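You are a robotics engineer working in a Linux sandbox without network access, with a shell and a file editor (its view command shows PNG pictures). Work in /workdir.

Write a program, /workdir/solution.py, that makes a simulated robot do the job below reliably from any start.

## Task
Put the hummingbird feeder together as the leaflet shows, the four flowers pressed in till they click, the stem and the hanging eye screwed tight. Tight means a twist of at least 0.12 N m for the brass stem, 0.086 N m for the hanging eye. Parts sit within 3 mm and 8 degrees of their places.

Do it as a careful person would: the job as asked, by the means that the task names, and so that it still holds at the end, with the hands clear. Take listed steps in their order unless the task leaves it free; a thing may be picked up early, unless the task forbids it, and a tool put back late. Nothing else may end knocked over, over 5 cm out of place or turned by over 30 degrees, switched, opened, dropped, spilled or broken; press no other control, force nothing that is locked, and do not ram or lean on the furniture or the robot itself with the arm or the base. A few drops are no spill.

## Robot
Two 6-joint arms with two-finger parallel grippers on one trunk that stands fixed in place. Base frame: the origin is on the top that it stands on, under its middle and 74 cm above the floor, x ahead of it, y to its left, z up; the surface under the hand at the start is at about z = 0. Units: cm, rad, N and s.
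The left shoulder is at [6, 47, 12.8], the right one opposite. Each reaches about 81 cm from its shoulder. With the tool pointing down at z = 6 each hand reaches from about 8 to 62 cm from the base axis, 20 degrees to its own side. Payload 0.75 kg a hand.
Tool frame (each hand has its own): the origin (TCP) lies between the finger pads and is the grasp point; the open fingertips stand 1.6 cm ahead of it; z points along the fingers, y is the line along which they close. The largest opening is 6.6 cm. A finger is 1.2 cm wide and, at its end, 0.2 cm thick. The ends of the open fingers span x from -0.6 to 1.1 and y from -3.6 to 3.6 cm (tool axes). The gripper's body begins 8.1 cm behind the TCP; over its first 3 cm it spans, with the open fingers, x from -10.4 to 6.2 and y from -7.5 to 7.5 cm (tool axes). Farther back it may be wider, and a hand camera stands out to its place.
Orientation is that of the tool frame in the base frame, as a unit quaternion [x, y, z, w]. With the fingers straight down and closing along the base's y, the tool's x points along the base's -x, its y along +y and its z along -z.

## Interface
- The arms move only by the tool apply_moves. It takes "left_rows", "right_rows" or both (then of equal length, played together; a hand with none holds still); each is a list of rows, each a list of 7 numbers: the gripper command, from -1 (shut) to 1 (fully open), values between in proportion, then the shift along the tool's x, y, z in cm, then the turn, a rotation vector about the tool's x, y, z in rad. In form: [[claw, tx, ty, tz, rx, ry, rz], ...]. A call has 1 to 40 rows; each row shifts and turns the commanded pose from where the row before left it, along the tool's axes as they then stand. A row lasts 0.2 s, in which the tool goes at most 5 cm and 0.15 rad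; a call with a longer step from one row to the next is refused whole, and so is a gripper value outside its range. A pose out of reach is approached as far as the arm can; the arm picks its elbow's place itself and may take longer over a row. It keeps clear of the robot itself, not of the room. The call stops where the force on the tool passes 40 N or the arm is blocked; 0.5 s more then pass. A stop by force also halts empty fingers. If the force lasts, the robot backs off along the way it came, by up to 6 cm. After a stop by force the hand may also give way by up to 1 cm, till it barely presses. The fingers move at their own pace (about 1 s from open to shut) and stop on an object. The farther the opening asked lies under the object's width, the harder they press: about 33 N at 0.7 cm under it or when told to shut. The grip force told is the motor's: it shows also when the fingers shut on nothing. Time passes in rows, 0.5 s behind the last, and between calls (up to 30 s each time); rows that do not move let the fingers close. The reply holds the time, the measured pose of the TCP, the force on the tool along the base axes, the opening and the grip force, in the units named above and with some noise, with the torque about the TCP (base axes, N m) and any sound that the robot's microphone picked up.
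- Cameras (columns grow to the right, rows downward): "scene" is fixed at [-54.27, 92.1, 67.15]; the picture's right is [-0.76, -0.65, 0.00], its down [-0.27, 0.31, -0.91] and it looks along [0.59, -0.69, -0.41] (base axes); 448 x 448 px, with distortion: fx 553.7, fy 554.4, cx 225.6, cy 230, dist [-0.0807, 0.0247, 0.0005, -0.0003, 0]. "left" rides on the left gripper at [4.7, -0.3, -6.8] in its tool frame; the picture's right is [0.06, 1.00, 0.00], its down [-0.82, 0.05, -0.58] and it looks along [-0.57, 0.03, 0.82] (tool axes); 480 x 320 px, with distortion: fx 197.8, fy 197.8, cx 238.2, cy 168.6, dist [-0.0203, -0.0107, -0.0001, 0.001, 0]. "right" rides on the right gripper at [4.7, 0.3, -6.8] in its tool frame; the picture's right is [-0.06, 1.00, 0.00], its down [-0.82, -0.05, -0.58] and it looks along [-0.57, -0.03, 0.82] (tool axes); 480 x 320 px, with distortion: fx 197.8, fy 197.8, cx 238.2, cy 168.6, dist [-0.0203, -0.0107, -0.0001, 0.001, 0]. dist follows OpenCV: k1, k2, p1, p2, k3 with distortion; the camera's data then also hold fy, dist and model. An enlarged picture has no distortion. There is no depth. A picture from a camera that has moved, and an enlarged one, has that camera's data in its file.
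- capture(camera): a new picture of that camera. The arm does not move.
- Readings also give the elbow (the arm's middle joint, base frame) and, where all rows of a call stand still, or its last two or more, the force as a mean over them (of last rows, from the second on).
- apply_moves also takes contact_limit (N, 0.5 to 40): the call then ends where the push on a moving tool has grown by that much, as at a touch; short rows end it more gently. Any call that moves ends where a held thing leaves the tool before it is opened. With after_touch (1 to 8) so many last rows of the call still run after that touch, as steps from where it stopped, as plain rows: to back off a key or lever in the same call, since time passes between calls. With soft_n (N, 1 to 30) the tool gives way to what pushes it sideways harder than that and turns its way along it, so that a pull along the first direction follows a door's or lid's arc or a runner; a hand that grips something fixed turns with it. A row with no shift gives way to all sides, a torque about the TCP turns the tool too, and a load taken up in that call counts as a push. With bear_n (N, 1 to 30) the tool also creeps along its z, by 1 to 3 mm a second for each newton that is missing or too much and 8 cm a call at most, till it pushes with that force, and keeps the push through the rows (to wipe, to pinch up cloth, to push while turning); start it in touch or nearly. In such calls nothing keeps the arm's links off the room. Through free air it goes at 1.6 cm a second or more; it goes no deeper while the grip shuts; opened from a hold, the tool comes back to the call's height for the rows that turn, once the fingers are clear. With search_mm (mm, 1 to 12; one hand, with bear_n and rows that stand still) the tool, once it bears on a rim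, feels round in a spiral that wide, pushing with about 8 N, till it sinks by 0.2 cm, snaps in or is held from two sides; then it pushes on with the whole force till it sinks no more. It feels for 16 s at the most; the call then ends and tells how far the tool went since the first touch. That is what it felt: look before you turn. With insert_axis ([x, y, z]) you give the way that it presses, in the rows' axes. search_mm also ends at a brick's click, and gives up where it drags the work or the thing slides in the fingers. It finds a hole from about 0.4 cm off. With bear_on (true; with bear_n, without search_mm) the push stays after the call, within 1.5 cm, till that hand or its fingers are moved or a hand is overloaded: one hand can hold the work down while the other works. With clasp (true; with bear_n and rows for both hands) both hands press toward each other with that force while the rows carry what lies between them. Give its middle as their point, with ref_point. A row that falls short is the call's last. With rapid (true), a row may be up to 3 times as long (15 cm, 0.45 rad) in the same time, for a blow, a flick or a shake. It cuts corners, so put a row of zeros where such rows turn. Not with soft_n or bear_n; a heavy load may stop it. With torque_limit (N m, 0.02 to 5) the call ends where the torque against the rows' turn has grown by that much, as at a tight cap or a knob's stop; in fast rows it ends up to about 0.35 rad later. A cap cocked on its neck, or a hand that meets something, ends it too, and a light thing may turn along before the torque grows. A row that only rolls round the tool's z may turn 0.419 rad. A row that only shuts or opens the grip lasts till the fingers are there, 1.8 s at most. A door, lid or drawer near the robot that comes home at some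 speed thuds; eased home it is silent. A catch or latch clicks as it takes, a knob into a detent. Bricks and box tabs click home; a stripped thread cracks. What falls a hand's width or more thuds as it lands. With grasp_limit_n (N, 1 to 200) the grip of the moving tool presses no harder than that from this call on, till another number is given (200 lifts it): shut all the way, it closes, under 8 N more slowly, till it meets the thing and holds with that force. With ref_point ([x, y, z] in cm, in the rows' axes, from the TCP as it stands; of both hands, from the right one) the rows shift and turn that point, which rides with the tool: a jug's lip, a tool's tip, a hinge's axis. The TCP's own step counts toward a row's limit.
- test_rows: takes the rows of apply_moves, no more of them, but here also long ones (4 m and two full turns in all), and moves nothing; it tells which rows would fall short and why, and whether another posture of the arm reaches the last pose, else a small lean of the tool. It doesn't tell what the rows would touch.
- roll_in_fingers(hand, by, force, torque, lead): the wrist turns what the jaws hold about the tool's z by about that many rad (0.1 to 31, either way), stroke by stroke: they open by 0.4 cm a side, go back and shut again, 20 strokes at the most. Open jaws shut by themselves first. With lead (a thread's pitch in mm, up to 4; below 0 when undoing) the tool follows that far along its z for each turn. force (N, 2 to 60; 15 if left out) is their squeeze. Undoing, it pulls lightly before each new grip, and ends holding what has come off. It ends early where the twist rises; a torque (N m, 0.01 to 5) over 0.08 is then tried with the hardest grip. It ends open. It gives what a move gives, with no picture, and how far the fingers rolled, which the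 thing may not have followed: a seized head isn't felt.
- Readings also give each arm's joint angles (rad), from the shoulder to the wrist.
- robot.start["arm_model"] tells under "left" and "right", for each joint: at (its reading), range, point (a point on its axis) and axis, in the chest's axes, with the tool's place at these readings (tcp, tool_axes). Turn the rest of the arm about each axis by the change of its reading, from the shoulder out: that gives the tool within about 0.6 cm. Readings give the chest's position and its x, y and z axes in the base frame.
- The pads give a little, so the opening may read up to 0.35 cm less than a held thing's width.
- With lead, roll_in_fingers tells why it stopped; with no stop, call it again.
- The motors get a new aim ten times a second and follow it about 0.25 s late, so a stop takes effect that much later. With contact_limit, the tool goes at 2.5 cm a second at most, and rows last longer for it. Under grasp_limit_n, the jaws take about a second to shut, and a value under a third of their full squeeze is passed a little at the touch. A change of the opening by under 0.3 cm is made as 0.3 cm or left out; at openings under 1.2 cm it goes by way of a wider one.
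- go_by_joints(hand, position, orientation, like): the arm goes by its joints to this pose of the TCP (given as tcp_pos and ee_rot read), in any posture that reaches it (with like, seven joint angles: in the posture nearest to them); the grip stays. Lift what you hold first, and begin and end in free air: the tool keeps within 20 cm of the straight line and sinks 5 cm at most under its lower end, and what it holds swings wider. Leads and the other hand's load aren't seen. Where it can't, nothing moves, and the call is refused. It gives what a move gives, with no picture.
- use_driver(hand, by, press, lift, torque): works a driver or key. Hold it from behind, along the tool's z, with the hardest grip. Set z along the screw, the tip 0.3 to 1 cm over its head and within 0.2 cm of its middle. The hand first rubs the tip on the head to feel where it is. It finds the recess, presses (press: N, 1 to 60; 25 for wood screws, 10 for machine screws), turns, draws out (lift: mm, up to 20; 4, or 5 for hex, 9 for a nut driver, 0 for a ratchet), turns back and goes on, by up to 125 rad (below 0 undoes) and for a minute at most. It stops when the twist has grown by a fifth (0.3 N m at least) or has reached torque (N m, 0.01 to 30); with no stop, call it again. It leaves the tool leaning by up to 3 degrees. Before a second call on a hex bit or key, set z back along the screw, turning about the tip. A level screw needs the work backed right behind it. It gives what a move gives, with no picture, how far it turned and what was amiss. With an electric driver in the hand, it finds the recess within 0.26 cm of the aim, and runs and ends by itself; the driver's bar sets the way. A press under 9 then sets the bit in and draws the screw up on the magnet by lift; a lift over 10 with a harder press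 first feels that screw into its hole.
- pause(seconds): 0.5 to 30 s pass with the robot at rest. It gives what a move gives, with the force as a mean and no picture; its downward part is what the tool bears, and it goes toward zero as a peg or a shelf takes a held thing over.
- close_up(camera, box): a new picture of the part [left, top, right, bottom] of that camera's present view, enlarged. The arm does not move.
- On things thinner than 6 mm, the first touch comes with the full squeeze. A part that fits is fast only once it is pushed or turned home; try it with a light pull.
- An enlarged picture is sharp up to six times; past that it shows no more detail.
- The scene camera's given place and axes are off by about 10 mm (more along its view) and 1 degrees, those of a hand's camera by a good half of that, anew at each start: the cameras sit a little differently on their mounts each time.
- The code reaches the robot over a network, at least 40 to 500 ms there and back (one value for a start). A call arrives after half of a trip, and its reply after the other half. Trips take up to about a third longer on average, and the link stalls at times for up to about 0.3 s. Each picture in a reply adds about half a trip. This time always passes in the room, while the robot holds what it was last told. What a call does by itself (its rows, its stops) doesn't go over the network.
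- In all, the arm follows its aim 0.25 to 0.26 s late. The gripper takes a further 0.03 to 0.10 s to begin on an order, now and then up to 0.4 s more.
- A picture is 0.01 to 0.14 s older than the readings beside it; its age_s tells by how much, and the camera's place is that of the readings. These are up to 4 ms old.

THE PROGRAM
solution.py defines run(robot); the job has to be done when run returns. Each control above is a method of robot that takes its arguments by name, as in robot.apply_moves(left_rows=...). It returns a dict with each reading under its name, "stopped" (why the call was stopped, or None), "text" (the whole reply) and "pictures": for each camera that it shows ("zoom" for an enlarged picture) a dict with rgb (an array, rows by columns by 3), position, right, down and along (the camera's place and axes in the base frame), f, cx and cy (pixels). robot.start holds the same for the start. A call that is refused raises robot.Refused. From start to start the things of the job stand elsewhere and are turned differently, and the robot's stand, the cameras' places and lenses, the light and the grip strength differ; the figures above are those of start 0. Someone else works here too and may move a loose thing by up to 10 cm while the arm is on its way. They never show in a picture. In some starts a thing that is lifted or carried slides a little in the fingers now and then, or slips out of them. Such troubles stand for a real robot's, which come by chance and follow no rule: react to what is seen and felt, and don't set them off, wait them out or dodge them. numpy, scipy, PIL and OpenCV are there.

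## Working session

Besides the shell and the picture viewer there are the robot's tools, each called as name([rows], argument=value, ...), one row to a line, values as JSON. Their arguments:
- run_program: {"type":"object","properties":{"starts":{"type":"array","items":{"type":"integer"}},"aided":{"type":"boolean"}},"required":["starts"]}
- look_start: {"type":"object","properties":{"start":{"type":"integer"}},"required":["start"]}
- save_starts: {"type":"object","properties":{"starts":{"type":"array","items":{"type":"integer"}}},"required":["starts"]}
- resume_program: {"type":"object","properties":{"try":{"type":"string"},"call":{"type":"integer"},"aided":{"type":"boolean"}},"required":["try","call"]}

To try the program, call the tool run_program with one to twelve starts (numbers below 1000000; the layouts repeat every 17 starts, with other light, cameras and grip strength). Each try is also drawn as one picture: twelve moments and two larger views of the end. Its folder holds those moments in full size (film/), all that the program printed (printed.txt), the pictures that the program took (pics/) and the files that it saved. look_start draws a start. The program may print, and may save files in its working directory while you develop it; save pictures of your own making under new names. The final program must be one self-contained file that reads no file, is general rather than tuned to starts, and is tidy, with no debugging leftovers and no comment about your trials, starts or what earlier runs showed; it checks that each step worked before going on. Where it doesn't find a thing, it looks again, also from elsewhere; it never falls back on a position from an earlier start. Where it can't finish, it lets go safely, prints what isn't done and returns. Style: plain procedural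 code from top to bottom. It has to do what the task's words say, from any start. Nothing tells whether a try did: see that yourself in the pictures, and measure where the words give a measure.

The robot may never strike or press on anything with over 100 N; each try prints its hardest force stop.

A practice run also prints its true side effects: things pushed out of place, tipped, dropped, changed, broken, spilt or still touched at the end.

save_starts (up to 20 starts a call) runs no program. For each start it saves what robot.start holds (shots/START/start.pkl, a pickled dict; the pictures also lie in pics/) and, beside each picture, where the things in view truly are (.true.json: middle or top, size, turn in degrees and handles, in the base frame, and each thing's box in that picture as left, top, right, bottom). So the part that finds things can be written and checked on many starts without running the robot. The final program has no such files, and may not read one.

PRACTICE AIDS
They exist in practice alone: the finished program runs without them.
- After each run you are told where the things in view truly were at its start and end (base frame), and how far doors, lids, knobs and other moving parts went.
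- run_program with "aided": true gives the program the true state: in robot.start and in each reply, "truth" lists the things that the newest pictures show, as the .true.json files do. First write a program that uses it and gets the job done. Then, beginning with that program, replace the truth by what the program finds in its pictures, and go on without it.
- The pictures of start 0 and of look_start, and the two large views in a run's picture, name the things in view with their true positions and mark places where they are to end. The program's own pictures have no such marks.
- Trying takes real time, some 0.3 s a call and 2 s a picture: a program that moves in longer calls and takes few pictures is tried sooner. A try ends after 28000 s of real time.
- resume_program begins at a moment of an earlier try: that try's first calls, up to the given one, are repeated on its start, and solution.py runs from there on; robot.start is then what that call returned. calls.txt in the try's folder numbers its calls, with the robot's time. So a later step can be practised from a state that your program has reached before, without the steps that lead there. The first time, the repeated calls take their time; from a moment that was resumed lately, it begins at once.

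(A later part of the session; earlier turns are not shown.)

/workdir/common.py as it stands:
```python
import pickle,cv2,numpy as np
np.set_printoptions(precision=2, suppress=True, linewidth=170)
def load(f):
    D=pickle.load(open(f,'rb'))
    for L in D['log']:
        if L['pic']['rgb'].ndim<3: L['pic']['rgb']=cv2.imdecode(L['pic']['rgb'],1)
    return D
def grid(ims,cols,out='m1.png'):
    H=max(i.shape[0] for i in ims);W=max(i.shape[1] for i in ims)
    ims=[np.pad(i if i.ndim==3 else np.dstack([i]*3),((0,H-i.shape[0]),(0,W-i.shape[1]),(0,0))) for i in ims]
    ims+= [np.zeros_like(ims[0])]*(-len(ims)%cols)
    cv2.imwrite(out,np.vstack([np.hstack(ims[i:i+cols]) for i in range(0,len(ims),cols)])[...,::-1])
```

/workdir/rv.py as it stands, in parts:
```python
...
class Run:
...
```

```bash
cd /workdir && for s in 9 8; do echo "#### $s"; grep -v '^\s*$' runs/033_start$s/printed.txt | grep -v -E 'sight_loose|sight_held' | cut -c1-170; done
```

```text
#### 9
  52   147  take_stock: cover0[37 40] dish2[32 15] moat1[46 -4] stem0[36 -6] flower0[44  5] flower0[  7 -26] flower0[ 25 -26] flower0[21  0] eye95[ 18 -19]
  52   147  set_dish =====
  52   147   choose_site: [18.  0.  0.]
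  52   147   take flower
  56   183    identify: left 1.52 flower [21.46  0.32  0.96] t0 | true t0 err [-0.04 -0.28 -0.14]  grip {'cost': 0.27, 'yaw': 4.97, 'tilt': 0.0, 'ready': 1.0, 'putting ti
  65   196    sink: True gap 0.00 L tip [21.58  0.44  1.11] push 0.2 w 4.81
  69   200   take: L tip [21.41  0.67  5.43] push -8.6 w 2.65 True skew 0.01 foot [0.12 0.06 2.76]
  69   200   put_down flower
  82   226    sink: False gap 0.89 L tip [ 9.99 13.33  1.1 ] push 10.2 w 2.65
  86   232   put_down: flower [10.11 13.26  1.1 ] t0 | true t0 err [ 0.11 -0.34  0.  ]
  86   232   take dish
  89   238    identify: left 1.14 dish [31.57 15.24  2.98] t1 | true t0 err [-0.13 -0.16 -0.02]  grip {'cost': 0.16, 'yaw': 5.5, 'tilt': 0.0, 'ready': 1.0, 'putting tilt'
 100   254    sink: True gap -0.08 L tip [31.42 15.38  2.44] push 0.2 w 4.46
 103   257   take: L tip [31.3  15.64  6.61] push -9.2 w 1.67 True skew -0.06 foot [-0.04 -0.    3.83]
 103   257   put_down dish
 116   280    sink: False gap 1.09 L tip [17.9  -0.01  2.42] push 12.2 w 1.67
 120   286   put_down: dish [18.01  0.14  2.95] t0 | true t0 err [-0.19 -0.16 -0.05]
 120   286  fit_cover =====
 120   286   take cover
 123   296    identify: left 1.32 cover [36.73 39.91  1.4 ] t0 | true t0 err [ 0.03 -0.19  0.  ]  grip {'cost': 0.16, 'yaw': 6.02, 'tilt': 0.0, 'ready': 1.0, 'putting til
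 131   307    sink: True gap -0.01 L tip [36.6  39.86  1.45] push 0.2 w 5.59
 134   310   take: L tip [36.2  40.02  5.28] push -9.2 w 3.43 True skew 0.01 foot [ 0.18 -0.02  2.91]
 136   319   enter cover
 141   328    sight_feeder: 0.71 dish [18.02  0.29  3.24] t2 | true t0 err [-0.18 -0.01  0.24] lean [ 0.01 -0.03]
 141   328    aim: move [ 0.06 -0.28 -3.76] true [-0.02 -0.36 -3.8 ]
 167   366    sink: True gap -0.03 L tip [17.87  0.35  4.18] push 0.3 w 3.43
 176   377   sink: False gap 0.55 L tip [17.85  0.47  3.52] push 11.3 w 3.43
 181   383   sight_feeder: 0.71 cover [17.92  0.37  3.43] t0 | true t0 err [-0.08 -0.23 -0.07] lean [ 0.   -0.01]
 181   383  fit_flower =====
 181   383   take flower
 186   399    identify: right 1.55 flower [ 24.61 -25.89   0.94] t0 | true t0 err [-0.09 -0.09 -0.16]  grip {'cost': 0.2, 'yaw': 0.79, 'tilt': 0.0, 'ready': 1.0, 'putting
 195   412    sink: True gap 0.01 R tip [ 24.74 -25.88   1.11] push 2.7 w 4.81
 199   415   take: R tip [ 24.67 -25.97   4.98] push -8.6 w 2.67 True skew -0.00 foot [0.27 0.02 2.73]
 199   415   enter flower
 205   426    sight_feeder: 0.68 cover [17.91  0.51  3.32] t0 | true t0 err [-0.09 -0.09 -0.18] lean [0. 0.]
 205   426    aim: move [ 1.49 -0.   -1.88] true z -1.80
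 219   446    sink: True gap -0.21 R tip [19.   -4.18  3.46] push 1.1 w 2.67
 221   446    sight_feeder: 0.64 cover [18.04  0.27  3.33] t1 | true t0 err [-0.06 -0.03 -0.17] lean [0.01 0.01]
 221   446    aim: move [-0.88  3.08  0.85] true z 0.80
 225   451   heard: snap
 225   452   press_home: True R tip [19.03 -4.21  3.27] push 12.7 w 2.65
 230   457   sight_feeder: 0.61 cover [18.37  0.33  3.38] t1 | true t0 err [-0.13 -0.07 -0.12] lean [0.   0.01]
 230   457  fit_flower =====
 230   457   take flower
 235   473    identify: left 1.47 flower [ 9.96 13.26  0.96] t0 | true t0 err [-0.04 -0.34 -0.14]  grip {'cost': 0.24, 'yaw': 4.97, 'tilt': 0.0, 'ready': 1.0, 'putting ti
 245   486    sink: True gap -0.05 L tip [ 9.96 13.33  1.06] push 2.6 w 4.83
 249   490   take: L tip [ 9.92 13.64  5.04] push -8.3 w 2.62 True skew 0.01 foot [0.13 0.05 2.7 ]
 249   490   enter flower
 255   505    sight_feeder: 0.68 cover [18.39  0.17  3.45] t0 | true t0 err [-0.11 -0.23 -0.05] lean [-0. -0.]
 255   505    aim: move [ 1.61 -0.06 -1.9 ] true z -2.00
 272   530    sink: False gap 0.50 L tip [17.07  4.95  4.25] push 11.6 w 2.62
 274   530    sight_feeder: 0.68 cover [18.38  0.17  3.45] t1 | true t0 err [-0.12 -0.23 -0.05] lean [ 0.01 -0.01]
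 274   530    aim: move [-0.95 -2.65  0.15] true z 0.00
 278   534    sight_feeder: 0.65 cover [18.39  0.15  3.46] t0 | true t0 err [-0.11 -0.25 -0.04] lean [-0. -0.]
 278   534    aim: move [ 1.64 -0.1  -2.29] true z -2.40
 294   558    sink: False gap 0.45 L tip [16.97  4.87  4.22] push 13.6 w 2.62
 296   558    sight_feeder: 0.65 cover [18.41  0.15  3.42] t1 | true t0 err [-0.09 -0.25 -0.08] lean [-0.01 -0.  ]
 296   558    aim: move [-1.26 -3.15  0.15] true z 0.00
 300   562    sight_feeder: 0.66 cover [18.38  0.17  3.43] t1 | true t0 err [-0.12 -0.23 -0.07] lean [-0.01  0.01]
 300   562    aim: move [ 1.54 -0.   -2.1 ] true z -2.20
 319   590    sink: False gap 0.53 L tip [17.03  5.1   4.22] push 12.1 w 2.62
 321   590    sight_feeder: 0.67 cover [18.42  0.13  3.4 ] t1 | true t0 err [-0.08 -0.27 -0.1 ] lean [-0.01 -0.01]
 321   590    aim: move [-0.25  0.06  0.12] true z 0.00
 325   595    sight_feeder: 0.71 cover [18.42  0.18  3.4 ] t1 | true t0 err [-0.08 -0.22 -0.1 ] lean [-0.01  0.  ]
 325   595    aim: move [ 1.47 -0.09 -2.05] true z -2.10
 341   619    sink: True gap -0.22 L tip [16.96  4.97  3.48] push -1.3 w 2.62
 343   619    sight_feeder: 0.71 cover [18.24  0.43  3.45] t1 | true t0 err [-0.06 -0.17 -0.05] lean [ 0.01 -0.01]
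 343   619    aim: move [0.11 0.47 0.96] true z 0.80
 346   622   heard: snap
 346   624   press_home: True L tip [16.98  4.88  3.33] push 9.2 w 2.62
 350   628   sight_feeder: 0.69 cover [18.14  0.39  3.49] t1 | true t0 err [-0.16 -0.21 -0.01] lean [ 0.01 -0.  ]
 350   628  fit_flower =====
 350   628   take flower
 354   639    stopped: stopped in row 25 (right hand): the force on the tool passed its limit at 42 N (the readin
Trouble: the right arm was stopped: stopped in row 25 (right hand): the force on the tool passed its limit at 42 N (the readings are from after the stop); the commanded p
 359   655  look_around =====
 411   796  look_around: cover0[18  0] dish0[18  0] flower0[19 -4] flower0[17  5] moat1[46 -4] stem1[36 -6] flower0[44  5] flower0[  7 -26] eye97[ 18 -19]
 411   796  fit_flower =====
 411   796   take flower
 414   809    stopped: stopped in row 26 (right hand): the force on the tool passed its limit at 40 N (the readin
Trouble: the right arm was stopped: stopped in row 26 (right hand): the force on the tool passed its limit at 40 N (the readings are from after the stop); the commanded p
 419   824  look_around =====
 471   965  look_around: cover0[18  0] dish0[18  0] flower0[19 -4] flower0[17  5] moat1[46 -4] stem0[36 -6] flower0[44  5] flower0[  7 -26] eye98[ 18 -19]
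 471   965  fit_flower =====
 471   965   take flower
 474   978    stopped: stopped in row 26 (right hand): the force on the tool passed its limit at 45 N (the readin
Trouble: the right arm was stopped: stopped in row 26 (right hand): the force on the tool passed its limit at 45 N (the readings are from after the stop); the commanded p
 479   993  look_around =====
 531  1134  look_around: cover0[18  0] dish0[18  0] flower0[19 -4] flower0[17  5] moat1[46 -4] stem0[36 -6] flower1[44  5] flower0[  7 -26] eye96[ 18 -19]
 calls 531 real 1159 cpu 75 clock 1134.5
#### 8
  52   126  take_stock: cover0[26 31] dish0[22  3] moat1[42 11] stem0[ 29 -17] flower0[37  4] flower0[ 37 -16] flower0[ 17 -34] flower1[ 39 -10] eye1[ 15 -24]
  52   126  set_dish =====
  52   126   choose_site: [22.01  2.54  0.  ]
  52   126  fit_cover =====
  52   126   take cover
  55   161    identify: left 1.17 cover [26.09 31.27  1.29] t0 | true t0 err [-0.41 -0.03 -0.11]  grip {'cost': 0.19, 'yaw': 5.5, 'tilt': 0.0, 'ready': 1.0, 'putting tilt
  66   173    sink: True gap -0.00 L tip [25.96 31.18  1.36] push 1.7 w 5.60
  69   176   take: L tip [25.86 31.43  5.31] push -8.8 w 3.42 True skew 0.02 foot [ 0.32 -0.01  2.98]
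  71   182   enter cover
  77   189    sight_feeder: 0.50 dish [22.11  2.95  2.65] t1 | true t0 err [-0.39  0.35 -0.35] lean [0.01 0.02]
  77   189    aim: move [-0.6   0.56 -4.15] true [ 0.14  0.04 -3.5 ]
  94   209    sink: False gap 1.37 L tip [22.03  1.75  5.01] push 12.2 w 3.40
  99   212    sight_feeder: 0.58 dish [22.01  2.52  3.29] t1 | true t0 err [-0.49  0.12  0.29] lean [ 0.   -0.03]
  99   212    aim: move [ 0.81 -2.08 -3.74] true [ 0.42 -0.47 -1.3 ]
 119   233    sink: False gap 2.30 L tip [23.23  3.41  6.53] push 12.7 w 3.40
 124   235    sight_feeder: 0.53 dish [22.1   2.76  3.14] t0 | true t0 err [-0.4   0.36  0.14] lean [0. 0.]
 124   235    aim: move [-24.37  27.04  -1.37] true [-0.7   1.57 -3.2 ]
numpy/linalg/_linalg.py:2431: RuntimeWarning: invalid value encountered in 
  r = _umath_linalg.det(a, signature=signature)
run:1819 > run:1740 > fit_cover:1497 > enter:1445 > land:1143 > go:211 > straight:207 > between:179 > turn_between:41 > scipy.spatial.transform._rotation.Rotation.from_ma
 calls 124 real 320 cpu 43 clock 235.3
```

```bash
cd /workdir && cat > q1.py <<'E'
from rv import *
R = Run('033_start9')
for n in (352,353,354,355,412,413,414):
    name, kw, r = R.log[n-1]
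    print(n, name, len(kw.get('right_rows',[])), r['right_tcp_pos'], r['right_joint angles'], r['right_elbow'], r['right_wrist_force'], r['right_moment'], (r.get('stopped') or '')[:400])
E
python3 q1.py; ls runs/033_start9 runs/033_start9/film | head -40; sed -n 350,357p runs/033_start9/calls.txt | cut -c1-300
```

```text
352 apply_moves 1 [32.86, -37.79, 25.68] [0.307, -0.281, 0.0, 1.775, 0.033, 1.595, 0.384] [3.5, -47.8, 43.3] [1.1, -0.6, -0.3] [0.01, -0.01, 0.03] 
353 apply_moves 4 [32.62, -37.88, 30.03] [0.307, -0.271, 0.0, 1.618, 0.033, 1.737, 0.389] [3.8, -47.7, 43.31] [-8.4, -3.3, -9.8] [0.1, -0.31, 0.0] 
354 apply_moves 40 [19.45, -48.11, 30.11] [-0.175, -0.545, 0.0, 1.852, 0.073, 2.091, 1.005] [-4.3, -45.21, 41.6] [-3.0, 3.5, 0.7] [-0.43, 0.08, 0.0] stopped in row 25 (right hand): the force on the tool passed its limit at 42 N (the readings are from after the stop); the commanded pose is now the measured one
355 apply_moves 0 [19.5, -48.12, 30.1] [-0.175, -0.545, 0.0, 1.852, 0.072, 2.089, 1.005] [-4.3, -45.21, 41.6] [-3.6, 2.9, -0.6] [-0.07, 0.22, 0.04] 
412 apply_moves 1 [33.13, -37.67, 25.12] [0.318, -0.262, 0.0, 1.772, 0.019, 1.593, 0.398] [4.12, -47.6, 43.32] [2.7, 2.4, -1.2] [0.11, -0.1, -0.01] 
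413 apply_moves 5 [32.96, -37.76, 29.87] [0.318, -0.246, 0.0, 1.6, 0.019, 1.751, 0.393] [4.52, -47.5, 43.3] [-9.1, -1.8, -8.9] [0.09, -0.39, -0.05] 
414 apply_moves 40 [19.51, -48.32, 30.24] [-0.154, -0.531, 0.0, 1.84, 0.045, 2.103, 1.042] [-3.99, -45.49, 41.72] [-0.5, 3.2, 0.5] [-0.57, 0.02, 0.08] stopped in row 26 (right hand): the force on the tool passed its limit at 40 N (the readings are from after the stop); the commanded pose is now the measured one
runs/033_start9:
calls.txt
film
film.png
log.pkl
pics
printed.txt
solution.py

runs/033_start9/film:
00_0s.png
01_54s.png
02_83s.png
03_138s.png
04_196s.png
05_279s.png
06_347s.png
07_490s.png
08_604s.png
09_842s.png
10_992s.png
11_1135s.png
350 628.8 s capture
351 636.2 s apply_moves
352 637.3 s apply_moves
353 639.2 s apply_moves
354 645.1 s apply_moves
355 646.4 s apply_moves
356 647.7 s apply_moves
357 648.8 s apply_moves
```

```bash
cd /workdir && python3 rv.py 033_start8 76 77 98 99 123 124; cat off.py | head -60
```

```text
"""offline helpers: load a run's log and rebuild views"""
import pickle, cv2, numpy as np, glob, importlib, sys
import core as C
np.set_printoptions(precision=2, suppress=True, linewidth=170)
def path(s): return glob.glob('runs/03[01]_start%d/log.pkl' % s)[0]
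class Fake:
    def __init__(s, st): s.start = st
def dec(p): return dict(p, rgb=cv2.imdecode(p['rgb'], 1)[..., ::-1].copy())
def load(f):
    D = pickle.load(open(f, 'rb'))
    C.begin(Fake(D['start']))
    views = []; truth = {}; last = None
    for n, (name, kw, r) in enumerate(D['log']):
        if 'left_joint angles' in r: C.state['reading'] = r
        for c, p in r['pictures'].items():
            h = kw.get('camera')
            if h in C.HANDS:
                p = dec(p); v = C.make_view(h, p); v['n'] = n + 1; v['truth'] = r.get('truth'); v['next'] = next((q['truth'] for _, _, q in D['log'][n + 1:n + 2] if q.get('truth')), []); views.append(v)
        for t in r.get('truth') or []: truth[(t['name'], tuple(t['centre']))] = t
    return D, views, list(truth.values())

def tpose(t, kind):
    """true pose from a truth record (upright or simple cases)"""
    c = np.array(t['centre'], float); R = C.about(2, np.radians(t['yaw'])) @ C.about(0, np.radians(t['tilt']))
    return c - R @ (C.UP * C.LENGTH[kind] / 2), R
def draw(v, items, size=300, pad=1.25, col=(0, 255, 255), text=''):
    """crop round the shapes with outlines drawn"""
    P = [C.outline(m, p, v)[2] for m, p in items]; A = np.vstack(P)
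    if len(A) < 3: return np.zeros((size, size, 3), np.uint8)
    c = (A.min(0) + A.max(0)) / 2; r = max(np.ptp(A, axis=0).max() / 2 * pad, 8); k = size / 2 / r
    M = np.array([[k, 0, size / 2 - k * c[0]], [0, k, size / 2 - k * c[1]]])
    im = cv2.warpAffine(np.clip(v['rgb'], 0, 255).astype(np.uint8), M, (size, size), flags=cv2.INTER_CUBIC)
    im = (255 * (im / 255.) ** 0.75).astype(np.uint8)
    for Q, cl in zip(P, [col, (255, 0, 255), (0, 255, 0), (255, 255, 255)] * 5):
        for x, y in Q @ M[:, :2].T + M[:, 2]: cv2.circle(im, (int(x * 8), int(y * 8)), 6, cl, -1, cv2.LINE_AA, 3)
    cv2.putText(im, text, (2, 11), 0, 0.38, (255, 255, 255), 1, cv2.LINE_AA)
    return im
```

View /workdir/m1.png

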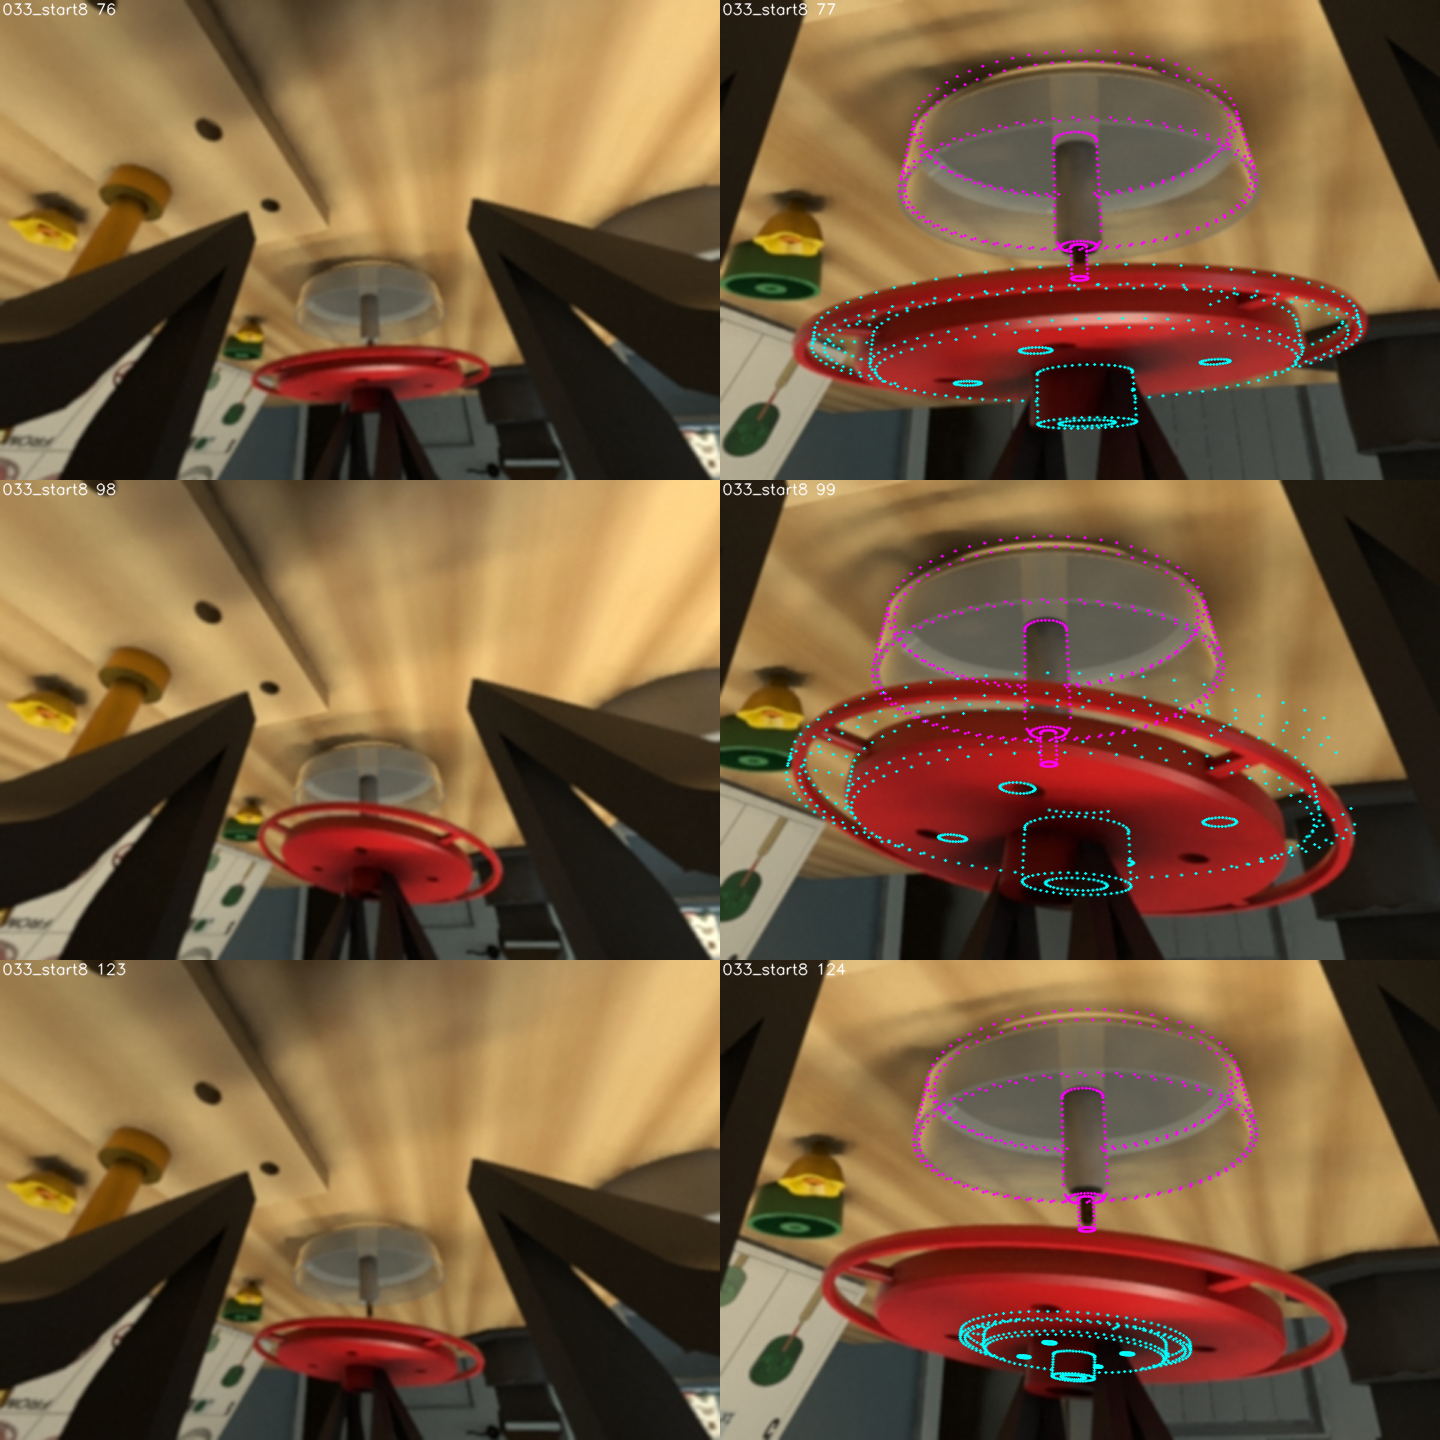

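View /workdir/runs/033_start9/film/08_604s.png

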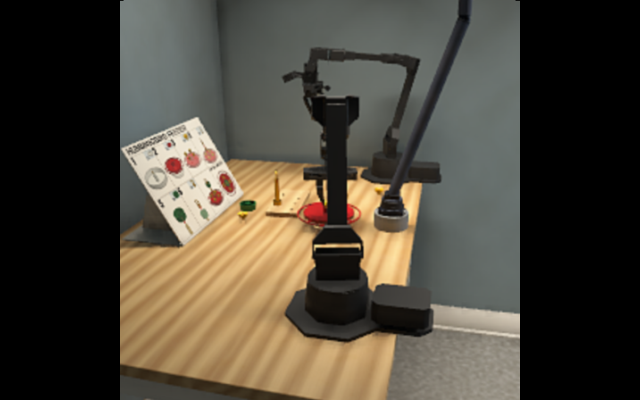

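```bash
cd /workdir && for s in 13; do echo "#### $s"; grep -v '^\s*$' runs/033_start$s/printed.txt | awk '/fit_stem/{f=1} f' | grep -v -E 'sight_loose' | cut -c1-150; done
```

```text
#### 13
 423   714  fit_stem =====
 423   714   take stem
 427   724    identify: right 1.71 stem [ 30.27 -26.29   7.26] t0 | true t0 err [ 0.97  0.21 -0.04]  grip {'cost': 0.14, 'yaw': 0.79, 'tilt': 0.0, 're
 439   738    sink: True gap -0.05 R tip [ 30.22 -26.35   6.92] push 3.9 w 3.98
 443   741    sight_held: 0.72 stem [ 29.98 -26.46  10.63] t1 | true t1 err [ 0.98  0.24 -0.07]  held [ 0.15 -0.03  6.84] ax [0.   0.01]
 443   741   take: R tip [ 29.89 -26.57  10.22] push -8.1 w 1.30 True skew -0.00 foot [ 0.15 -0.03  6.84]
 443   741   enter stem
 448   758    sight_held: 0.70 stem [17.86  0.17 13.4 ] t1 | true t1 err [ 0.76  0.07 -0.2 ]  held [ 0.17 -0.08  6.87] ax [0.   0.01]
 448   758    sight_feeder: 0.64 cover [19.24  0.81  3.36] t1 | true t0 err [ 0.84  0.11 -0.14] lean [-0.01  0.  ]
 448   758    aim: move [ 1.49 -0.09 -1.9 ] true [ 1.43 -0.04 -1.9 ]
 456   769    sink: True gap -0.06 R tip [19.31  0.87 10.54] push -0.9 w 1.30
 458   769    sight_held: 0.75 stem [19.18  0.82 10.93] t1 | true t0 err [ 0.78  0.12 -0.17]  held [ 0.19 -0.07  6.86] ax [-0.01  0.01]
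 458   769    sight_feeder: 0.62 cover [19.22  0.75  3.52] t0 | true t0 err [0.82 0.05 0.02] lean [-0.   -0.01]
 458   769    aim: move [-0.07 -0.06  0.74] true [0.  0.  0.5]
 458   769   hold_feeder =====
 478   806    sink: False gap 1.63 L tip [22.4   4.85  3.62] push 16.9 w 0.00
 478   806   screw_down =====
 481   820    roll: q5 2.21 Mz 0.07 R tip [19.33  0.87 10.41] push 11.0 w 1.30 other 19
 486   826    sight_feeder: 0.57 cover [19.25  0.77  3.52] t0 | true t0 err [0.85 0.07 0.02] lean [0. 0.]
 488   830    sink: True gap -0.02 R tip [19.33  0.87 10.78] push 3.3 w 4.00
 490   842    roll: q5 2.20 Mz 0.06 R tip [19.26  0.92 10.63] push 9.8 w 1.30 other 19
 495   848    sight_feeder: 0.56 cover [19.19  0.83  3.52] t1 | true t0 err [0.79 0.13 0.02] lean [0.01 0.01]
 496   850    sink: True gap -0.31 R tip [19.16  0.61 10.41] push 2.0 w 4.00
 499   865    roll: q5 2.20 Mz 0.08 R tip [19.25  0.6  10.29] push 10.9 w 1.30 other 20
 505   873    sight_feeder: 0.57 cover [18.98  0.76  3.52] t0 | true t0 err [0.78 0.16 0.02] lean [0.01 0.01]
 509   878    sink: True gap -0.24 R tip [19.01  0.78 10.41] push 0.2 w 4.00
 512   893    roll: q5 2.21 Mz 0.07 R tip [19.12  0.78 10.18] push 12.9 w 1.30 other 18
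 518   901    sight_feeder: 0.60 cover [18.98  0.83  3.51] t0 | true t0 err [0.78 0.13 0.01] lean [0. 0.]
 522   907    sink: True gap 0.04 R tip [18.92  0.88 10.6 ] push 1.0 w 4.00
 524   920    roll: q5 2.21 Mz 0.03 R tip [18.95  0.91 10.43] push 12.5 w 1.30 other 18
 531   928    sight_feeder: 0.57 cover [18.82  0.89  3.39] t1 | true t0 err [ 0.82  0.09 -0.11] lean [0.   0.01]
 536   936    sink: True gap 0.03 R tip [18.91  1.03 10.4 ] push -2.6 w 4.00
 539   951    roll: q5 2.21 Mz 0.02 R tip [18.79  1.16 10.29] push 12.4 w 1.30 other 18
 545   959    sight_feeder: 0.60 cover [18.75  1.08  3.5 ] t0 | true t0 err [0.85 0.18 0.  ] lean [0.01 0.  ]
 550   965    sink: True gap -0.26 R tip [18.81  1.14 10.15] push -0.5 w 4.00
 554   981    roll: q5 2.21 Mz 0.06 R tip [18.73  1.23 10.03] push 13.4 w 1.30 other 18
 561   990    sight_feeder: 0.57 cover [18.68  1.2   3.52] t0 | true t0 err [0.88 0.1  0.02] lean [0.   0.01]
 565   996    sink: True gap -0.07 R tip [18.64  1.21 10.29] push -0.6 w 4.00
 569  1011    roll: q5 2.22 Mz 0.04 R tip [18.73  1.23 10.13] push 14.6 w 1.30 other 19
 576  1020    sight_feeder: 0.60 cover [18.62  1.29  3.54] t0 | true t0 err [0.82 0.09 0.04] lean [0.   0.01]
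 579  1024    sink: True gap -0.20 R tip [18.57  1.31 10.11] push 0.6 w 4.00
 582  1026    stopped: stopped in row 10 (right hand): the torque grew by the amount asked; the commanded pose is
 582  1030    roll: q5 -1.22 Mz -0.15 R tip [18.58  1.39 10.06] push 4.8 w 1.30 other 1
 583  1031   tighten_stem =====
 595  1047    sight_feeder: 0.57 cover [18.69  1.35  3.49] t0 | true t0 err [ 0.89  0.25 -0.01] lean [-0.    0.01]
 608  1075  fit_moat =====
 608  1075   take moat
 612  1081    identify: right 1.54 moat [  3.94 -23.28   0.92] t1 | true t0 err [ 0.84  0.32 -0.08]  grip {'cost': 0.21, 'yaw': 1.57, 'tilt': 0.0, 're
 622  1093    sink: True gap -0.01 R tip [  3.98 -23.22   0.68] push 1.9 w 6.58
 626  1096    sight_held: 0.78 moat [  3.88 -23.5    5.06] t0 | true t1 err [ 0.88  0.3  -0.04]  held [ 0.34 -0.01  2.25] ax [-0.01  0.  ]
 626  1096   take: R tip [  3.87 -23.47   4.77] push -8.4 w 5.15 True skew 0.01 foot [ 0.34 -0.01  2.25]
 626  1096   enter moat
 631  1108    sight_held: 0.79 moat [16.09  2.96 19.36] t0 | true t0 err [ 0.79  0.16 -0.04]  held [ 0.34 -0.03  2.29] ax [-0.01 -0.  ]
 631  1108    sight_feeder: 0.70 cover [18.53  1.39  3.36] t0 | true t0 err [ 0.83  0.19 -0.14] lean [-0.    0.01]
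 631  1108    aim: move [ 2.82 -0.09 -2.25] true [ 2.88 -0.2  -2.2 ]
 653  1135    sink: True gap -0.23 R tip [18.56  1.72 15.47] push -2.0 w 5.12
 655  1135    sight_held: 0.81 moat [18.57  1.7  15.76] t2 | true t2 err [ 0.77  0.2  -0.04]  held [0.33 0.02 2.26] ax [-0. -0.]
 655  1135    sight_feeder: 0.74 cover [18.54  1.55  3.42] t1 | true t0 err [ 0.84  0.15 -0.08] lean [-0.    0.01]
 655  1135    aim: move [-0.05 -0.04  1.41] true [-0.04 -0.14  1.5 ]
 664  1146   sink: False gap 0.94 R tip [18.56  1.65 13.95] push 9.7 w 5.12
 668  1149   sight_feeder: 0.58 cover [18.6   1.56  3.32] t0 | true t0 err [ 0.8   0.16 -0.18] lean [-0.  0.]
 668  1149  fit_eye =====
 668  1149   take eye
 673  1167    identify: right 1.44 eye [ 35.73 -41.12   0.91] t103 | true t104 err [1.03 0.08 0.21]  grip {'cost': 12.97, 'yaw': -2.44, 'tilt': -0.55,
 677  1176    identify: right 1.41 eye [ 35.65 -41.1    0.86] t107 | true t104 err [0.95 0.1  0.16]  grip {'cost': 17.49, 'yaw': -2.45, 'tilt': 0.0, '
 685  1187    sink: True gap -0.03 R tip [ 36.38 -40.38   0.54] push 2.0 w 4.03
 689  1190    sight_held: 0.50 eye [ 35.16 -41.26   3.83] t106 | true t102 err [ 0.96  0.04 -0.07]  held [1.37 0.03 0.69] ax [-0.96  0.01]
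 689  1190   take: R tip [ 35.86 -40.57   3.58] push -7.8 w 1.82 False skew 1.87 foot [1.37 0.03 0.69]
 689  1190   put_down eye
 693  1201    sight_held: 0.56 eye [ 40.7  -41.71   2.48] t104 | true t101 err [1.   0.09 0.08]  held [1.25 0.02 0.68] ax [-0.96  0.02]
 697  1206    sink: False gap 0.95 R tip [ 39.06 -41.96   0.51] push 11.7 w 1.82
 701  1210   put_down: eye [ 40.17 -41.89   0.79] t104 | true t104 err [0.97 0.01 0.09]
 701  1210   take eye
 706  1215    identify: right 1.63 eye [ 40.09 -41.8    0.52] t104 | true t104 err [ 0.89  0.1  -0.18]  grip {'cost': 9.78, 'yaw': 0.03, 'tilt': -0.66
 713  1224    sink: True gap 0.03 R tip [ 38.63 -41.78   0.54] push 6.5 w 4.00
 717  1227    sight_held: 0.57 eye [ 39.79 -41.85   3.12] t106 | true t106 err [ 0.89 -0.05 -0.28]  held [ 0.93 -0.08  1.35] ax [-0.91  0.  ]
 717  1227   take: R tip [ 38.08 -41.79   3.16] push -7.4 w 1.88 False skew 1.15 foot [ 0.93 -0.08  1.35]
 717  1227   put_down eye
 722  1240    sight_held: 0.65 eye [ 42.74 -36.92   3.56] t17 | true t17 err [0.94 0.28 0.16]  held [ 0.9  -0.05  1.34] ax [-0.91  0.  ]
 725  1244    sink: False gap 1.07 R tip [ 42.37 -36.92   0.69] push 14.7 w 1.88
 730  1249   put_down: eye [ 42.4  -36.86   2.15] t0 | true t0 err [ 0.8   0.94 -0.05]
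 730  1249   take eye
 735  1262    identify: right 1.44 eye [ 42.6  -37.75   2.02] t1 | true t0 err [ 1.    0.05 -0.18]  grip {'cost': 0.22, 'yaw': -0.11, 'tilt': 0.0, 're
 742  1270    sink: True gap -0.16 R tip [ 42.46 -37.75   0.26] push 1.1 w 3.98
 746  1273    sight_held: 0.68 eye [ 42.19 -37.88   5.03] t1 | true t2 err [0.99 0.02 0.03]  held [0.12 0.01 1.71] ax [ 0.03 -0.01]
 746  1273   take: R tip [ 42.   -37.85   3.04] push -8.1 w 1.75 True skew -0.03 foot [0.12 0.01 1.71]
 746  1273   enter eye
 751  1285    sight_held: 0.70 eye [17.03  1.95 20.49] t0 | true t1 err [ 0.83  0.15 -0.11]  held [0.12 0.02 1.69] ax [ 0.02 -0.  ]
 751  1285    sight_feeder: 0.58 cover [18.58  1.53  3.36] t0 | true t0 err [ 0.78  0.13 -0.14] lean [0. 0.]
 751  1285    aim: move [ 1.59 -0.   -2.23] true [ 1.65  0.   -2.2 ]
 769  1307    sink: False gap 0.08 R tip [18.88  1.53 15.98] push 11.4 w 1.75
 771  1307    sight_held: 0.71 eye [18.73  1.6  17.98] t0 | true t0 err [ 0.93  0.1  -0.12]  held [ 0.14 -0.03  1.69] ax [0.02 0.  ]
 771  1307    sight_feeder: 0.58 cover [18.69  1.52  3.48] t0 | true t0 err [ 0.89  0.12 -0.02] lean [0.   0.01]
 771  1307    aim: move [-0.02 -0.02  0.39] true [ 0.02 -0.1   0.3 ]
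 771  1307   hold_feeder =====
Trouble: the left hand finds no room
 778  1325  look_around =====
 830  1452  look_around: cover0[19  1] dish0[19  1] moat0[19  1] stem0[19  1] flower0[19 -3] flower0[19  6] flower0[14  2] flower0[23  1] eye0[19  1]
 calls 830 real 1904 cpu 90 clock 1451.8
```

```bash
cd /workdir && for s in 10 15; do echo "#### $s"; grep -v '^\s*$' runs/033_start$s/printed.txt | grep -E 'Trouble|heard|press_home|=====|stopped|sink: False|look_around|take_stock|site' | cut -c1-140; done
```

```text
#### 10
  52   148  take_stock: cover0[31 42] dish0[29 11] moat1[43  7] stem0[ 31 -16] flower0[ 45 -10] flower1[36 -3] flower0[ 14 -20] flower0[26 -
  52   148  set_dish =====
  52   148   choose_site: [18.  0.  0.]
  85   230    sink: False gap 0.98 R tip [  7.5  -14.62   1.05] push 12.7 w 2.60
 125   305    sink: False gap 0.91 R tip [ 42.47 -26.73   0.53] push 10.0 w 1.86
 161   372    sink: False gap 1.12 L tip [17.71 -0.32  2.52] push 12.7 w 1.68
 166   378  fit_cover =====
 224   475   sink: False gap 1.02 L tip [17.8   0.16  3.46] push 15.0 w 3.45
 228   480  fit_flower =====
 274   554    sink: False gap 0.38 R tip [18.33 -5.49  4.16] push 11.1 w 2.62
 298   585    sink: False gap 0.40 R tip [18.2  -5.69  4.21] push 12.5 w 2.62
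 324   619    sink: False gap 0.41 R tip [18.28 -5.8   4.2 ] push 12.7 w 2.62
 353   658    sink: False gap 0.35 R tip [18.42 -5.42  4.13] push 10.4 w 2.62
 381   696    sink: False gap 0.39 R tip [18.41 -5.53  4.15] push 12.0 w 2.60
 406   729    sink: False gap 0.45 R tip [18.17 -5.62  4.17] push 12.8 w 2.60
 434   766    sink: False gap 0.47 R tip [18.38 -5.95  4.18] push 11.6 w 2.60
 467   806   press_home: False R tip [18.39 -5.61  3.31] push 25.1 w 2.55
Trouble: a flower did not click
 479   827  look_around =====
 531   969  look_around: cover0[18 -1] dish0[18 -1] flower0[19 -6] moat1[43  7] stem0[ 31 -16] flower0[ 45 -11] flower1[36 -3] flower50[  7 
 531   969  fit_flower =====
 574  1046    sink: False gap 0.18 R tip [13.49 -2.25  3.88] push 13.0 w 2.53
 584  1057   press_home: False R tip [13.55 -2.17  3.32] push 25.9 w 2.53
Trouble: a flower did not click
 596  1079  look_around =====
 648  1221  look_around: cover0[18  0] dish0[18  0] flower0[19 -5] flower0[13 -2] moat1[43  7] stem0[ 31 -16] flower0[ 45 -10] flower44[  7 
 648  1221  fit_flower =====
 694  1315    sink: False gap 0.38 R tip [22.22  0.85  4.34] push 10.8 w 2.62
 717  1344    sink: False gap 0.35 R tip [22.19  0.83  4.34] push 10.6 w 2.62
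 745  1381    sink: False gap 0.17 R tip [22.13  0.64  4.16] push 13.2 w 2.58
 756  1393   press_home: False R tip [22.61  0.73  3.32] push 27.3 w 2.53
Trouble: a flower did not click
 768  1414  look_around =====
 820  1556  look_around: cover0[17  0] dish0[17  0] flower0[19 -4] flower0[13 -1] flower0[22  2] moat1[43  7] stem0[ 31 -16] flower0[ 45 -10
#### 15
  52   129  take_stock: cover0[24 30] dish1[32  7] moat1[ 45 -20] stem1[ 29 -16] flower0[33 -6] flower0[45 -1] flower46[  7 -18] flower0[11 
  52   129  set_dish =====
  52   129   choose_site: [21.5  0.5  0. ]
  85   208    sink: False gap 1.02 L tip [16.66 15.64  0.54] push 11.3 w 1.88
 117   252    sink: False gap 0.91 L tip [21.43  0.4   2.38] push 10.7 w 1.71
 120   256  fit_cover =====
 173   324   sink: False gap 0.40 L tip [21.23  0.54  3.21] push 13.1 w 3.40
 178   329  fit_flower =====
 230   407   heard: snap
 230   408   press_home: True R tip [22.21 -4.92  3.24] push 7.6 w 2.67
 235   412  fit_flower =====
 278   464    sink: False gap 0.45 R tip [17.86 -2.45  3.98] push 16.5 w 2.69
 301   484   heard: snap
 301   485   press_home: True R tip [17.34 -1.16  3.11] push 5.3 w 2.69
 304   488  fit_flower =====
 348   546    sink: False gap 0.44 R tip [26.32  2.13  3.66] push 13.2 w 2.60
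 376   576    sink: False gap 0.33 R tip [26.29 -1.77  3.69] push 11.1 w 2.58
 407   604   press_home: False R tip [26.71  1.5   3.21] push 24.5 w 2.58
Trouble: a flower did not click
 420   626  look_around =====
 472   751  look_around: cover0[22  1] dish0[22  1] flower0[18  3] flower0[26  0] flower0[20 -3] moat1[ 45 -20] stem0[ 29 -16] flower0[11 -5
 472   751  fit_flower =====
 521   838   press_home: False R tip [21.19  5.95  3.14] push 30.8 w 2.67
Trouble: a flower did not click
 534   859  look_around =====
 586   983  look_around: cover0[22  1] dish0[22  1] flower0[18  1] flower0[27  2] flower0[23 -3] flower0[22  6] moat1[ 45 -20] stem0[ 29 -16
 586   983  fit_stem =====
 615  1026   hold_feeder =====
 634  1060    sink: False gap 1.46 L tip [26.21  5.4   3.45] push 17.6 w 0.00
 634  1060   screw_down =====
 771  1313    stopped: stopped in row 11 (right hand): the torque grew by the amount asked; the commanded pose is
 772  1320   tighten_stem =====
 803  1372  fit_moat =====
Trouble: the right arm finds no way
run:1819 > run:1744 > free_hands:1715 > park:1138 > travel:1124 Trouble('the right arm finds no way')
```

```bash
cd /workdir && grep -v '^\s*$' runs/033_start10/printed.txt | awk '$1>=228 && $1<=590' | grep -v -E 'sight_loose|identify' | cut -c1-135 | sed 's/  */ /g' | awk 'NR<34 || NR>50'
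```

```text
 228 480 sight_feeder: 0.62 cover [17.8 -0.57 3.48] t0 | true t0 err [ 0.2 0.13 -0.02] lean [ 0. -0.]
 228 480 fit_flower =====
 228 480 take flower
 244 511 sink: True gap 0.06 R tip [ 14.23 -19.76 1.26] push 3.3 w 4.76
 248 514 sight_held: 0.62 flower [ 14.09 -19.86 5.17] t0 | true t2 err [ 0.29 0.24 -0.03] held [0.09 0.03 2.76] ax [-0. -0.]
 248 514 take: R tip [ 14.07 -20.07 5.28] push -8.8 w 2.69 True skew 0.00 foot [0.09 0.03 2.76]
 248 514 enter flower
 254 524 sight_held: 0.63 flower [18.27 -3.61 6.09] t1 | true t2 err [ 0.17 0.19 -0.01] held [0.15 0.06 2.76] ax [ 0. -0.01]
 254 524 sight_feeder: 0.57 cover [17.76 -0.61 3.47] t1 | true t0 err [ 0.16 0.09 -0.03] lean [-0.01 -0.01]
 254 524 aim: move [ 1.69 -0.02 -1.82] true z -1.80
 274 554 sink: False gap 0.38 R tip [18.33 -5.49 4.16] push 11.1 w 2.62
 276 554 sight_held: 0.50 flower [18.33 -5.14 4.06] t1 | true t6 err [ 0.13 0.26 -0.24] held [-0.04 0.02 2.75] ax [-0. -0.0
 276 554 sight_feeder: 0.64 cover [17.77 -0.58 3.48] t1 | true t0 err [ 0.17 0.12 -0.02] lean [-0.01 -0.01]
 276 554 aim: move [ 0.12 -0.06 0.24] true z 0.20
 280 558 sight_held: 0.48 flower [18.27 -3.38 6.84] t1 | true t6 err [ 0.17 0.32 -0.16] held [-0.01 0.03 2.75] ax [-0. -0.0
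 280 558 sight_feeder: 0.66 cover [17.78 -0.62 3.49] t0 | true t0 err [ 0.18 0.08 -0.01] lean [ 0.01 -0.01]
 280 558 aim: move [ 1.94 -0.03 -2.53] true z -2.50
 298 585 sink: False gap 0.40 R tip [18.2 -5.69 4.21] push 12.5 w 2.62
 300 585 sight_held: 0.53 flower [18.15 -5.36 4.12] t1 | true t4 err [ 0.15 0.34 -0.18] held [-0.03 0.07 2.74] ax [-0. -0.0
 300 585 sight_feeder: 0.61 cover [17.77 -0.58 3.49] t1 | true t0 err [ 0.17 0.12 -0.01] lean [ 0.01 -0. ]
 300 585 aim: move [-1.13 2.61 0.18] true z 0.10
 304 590 sight_held: 0.50 flower [18.38 -3.63 6.95] t1 | true t5 err [ 0.08 0.27 -0.15] held [-0.03 0.07 2.73] ax [ 0. -0.0
 304 590 sight_feeder: 0.64 cover [17.78 -0.62 3.5 ] t1 | true t0 err [0.18 0.08 0. ] lean [ 0.01 -0.01]
 304 590 aim: move [ 1.69 -0.11 -2.65] true z -2.70
 324 619 sink: False gap 0.41 R tip [18.28 -5.8 4.2 ] push 12.7 w 2.62
 326 619 sight_held: 0.54 flower [18.25 -5.49 4.12] t1 | true t4 err [ 0.15 0.31 -0.18] held [-0.01 0.06 2.73] ax [-0. -0.0
 326 619 sight_feeder: 0.63 cover [17.76 -0.57 3.48] t1 | true t0 err [ 0.16 0.13 -0.02] lean [ 0.01 -0.01]
 326 619 aim: move [-0.24 -0.01 0.17] true z 0.10
 330 624 sight_held: 0.51 flower [18.39 -3.56 6.89] t2 | true t5 err [ 0.09 0.34 -0.21] held [-0.07 0.07 2.72] ax [ 0. -0.0
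 330 624 sight_feeder: 0.67 cover [17.77 -0.59 3.51] t1 | true t0 err [0.17 0.11 0.01] lean [ 0.01 -0.01]
 330 624 aim: move [ 1.73 -0.11 -2.57] true z -2.60
 353 658 sink: False gap 0.35 R tip [18.42 -5.42 4.13] push 10.4 w 2.62
 355 658 sight_held: 0.54 flower [18.38 -5.09 4.08] t1 | true t4 err [ 0.18 0.31 -0.22] held [-0.04 0.06 2.71] ax [ 0.01 -0.0
 412 734 sight_feeder: 0.62 cover [17.8 -0.64 3.49] t1 | true t0 err [ 0.2 0.06 -0.01] lean [ 0.01 -0.01]
 412 734 aim: move [ 1.64 -0.09 -2.41] true z -2.40
 434 766 sink: False gap 0.47 R tip [18.38 -5.95 4.18] push 11.6 w 2.60
 436 766 sight_held: 0.61 flower [18.34 -5.63 4.17] t1 | true t3 err [ 0.14 0.27 -0.13] held [-0.06 0.06 2.65] ax [ 0.03 -0.0
 436 766 sight_feeder: 0.67 cover [17.78 -0.6 3.48] t1 | true t0 err [ 0.18 0.1 -0.02] lean [ 0.01 -0. ]
 436 766 aim: move [-0.34 -0.07 0.14] true z 0.10
 440 771 sight_held: 0.57 flower [18.34 -3.92 6.52] t1 | true t3 err [ 0.14 0.28 -0.18] held [-0.09 0.05 2.64] ax [ 0.04 -0.0
 440 771 sight_feeder: 0.61 cover [17.81 -0.65 3.45] t1 | true t0 err [ 0.21 0.05 -0.05] lean [ 0.02 -0.01]
 440 771 aim: move [ 1.43 -0.03 -2.27] true z -2.30
 457 796 sink: True gap -0.09 R tip [18.38 -5.57 3.56] push 4.4 w 2.55
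 459 796 sight_held: 0.63 flower [18.35 -5.2 3.57] t2 | true t4 err [ 0.15 0.4 -0.23] held [-0.11 0.06 2.63] ax [ 0.04 -0.0
 459 796 sight_feeder: 0.55 cover [17.55 -0.87 3.46] t1 | true t0 err [ 0.25 0.13 -0.04] lean [0.01 0.02]
 459 796 aim: move [ 0.35 -0.27 0.82] true z 0.60
 467 806 press_home: False R tip [18.39 -5.61 3.31] push 25.1 w 2.55
 473 813 sight_feeder: 0.65 cover [18.2 -0.91 3.55] t0 | true t0 err [0.2 0.09 0.05] lean [0. 0.]
 479 827 look_around =====
 531 969 look_around: cover0[18 -1] dish0[18 -1] flower0[19 -6] moat1[43 7] stem0[ 31 -16] flower0[ 45 -11] flower1[36 -3] flower50
 531 969 fit_flower =====
 531 969 take flower
 545 1004 sink: True gap -0.16 R tip [35.54 -3.47 1. ] push -1.0 w 4.76
 549 1007 sight_held: 0.64 flower [35.61 -3.37 5.58] t1 | true t1 err [ 0.31 0.23 -0.12] held [0.16 0.02 2.59] ax [0.01 0. ]
 549 1007 take: R tip [35.56 -3.5 5.52] push -8.2 w 2.62 True skew -0.01 foot [0.16 0.02 2.59]
 549 1007 enter flower
 555 1019 sight_held: 0.48 flower [15.36 -1.09 6.04] t0 | true t1 err [ 0.46 0.21 -0.26] held [-0. 0.01 2.56] ax [0.01 0. ]
 555 1019 sight_feeder: 0.54 cover [18.28 -0.93 3.53] t0 | true t0 err [0.28 0.07 0.03] lean [ 0. -0.01]
 555 1019 aim: move [ 1.88 -0.08 -1.65] true z -2.00
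 574 1046 sink: False gap 0.18 R tip [13.49 -2.25 3.88] push 13.0 w 2.53
 576 1046 sight_held: 0.51 flower [13.77 -2.02 3.99] t0 | true t1 err [ 0.47 0.18 -0.31] held [-0.08 0.06 2.53] ax [ 0.02 -0. 
 576 1046 sight_feeder: 0.56 cover [18.3 -0.92 3.48] t1 | true t0 err [ 0.3 0.08 -0.02] lean [ 0. -0.01]
 576 1046 aim: move [-0.18 -0.6 0.35] true z 0.00
 584 1057 press_home: False R tip [13.55 -2.17 3.32] push 25.9 w 2.53
 590 1064 sight_feeder: 0.66 cover [17.84 -0.26 3.45] t0 | true t0 err [ 0.24 0.04 -0.05] lean [-0. -0.]
```

```bash
cd /workdir && python3 rv.py 033_start10 257 276 258 275 033_start12 303 339 | tail -3; sed -n 255,259p runs/033_start10/calls.txt
```

```text
255 527.2 s apply_moves
256 528.9 s apply_moves
257 530.6 s apply_moves
258 532.3 s apply_moves
259 533.7 s apply_movesTraceback (most recent call last):
  File "/workdir/rv.py", line 35, in <module>
    ims.append(draw(v, it[:1], 400, text=a) if crop else full(v, it, 1.5, R.name + ' ' + a))
                                                         ~~~~^^^^^^^^^^^^^^^^^^^^^^^^^^^^^^
  File "/workdir/rv.py", line 18, in full
    im = cv2.resize(np.clip(v['rgb'], 0, 255).astype(np.uint8), None, fx=k, fy=k, interpolation=cv2.INTER_CUBIC)
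                            ~^^^^^^^
TypeError: 'NoneType' object is not subscriptable
```

```bash
cd /workdir && python3 rv.py 033_start10 254 276 555 033_start12 303 339 033_start15 350 | tail -3
```

```text
(no output)
```

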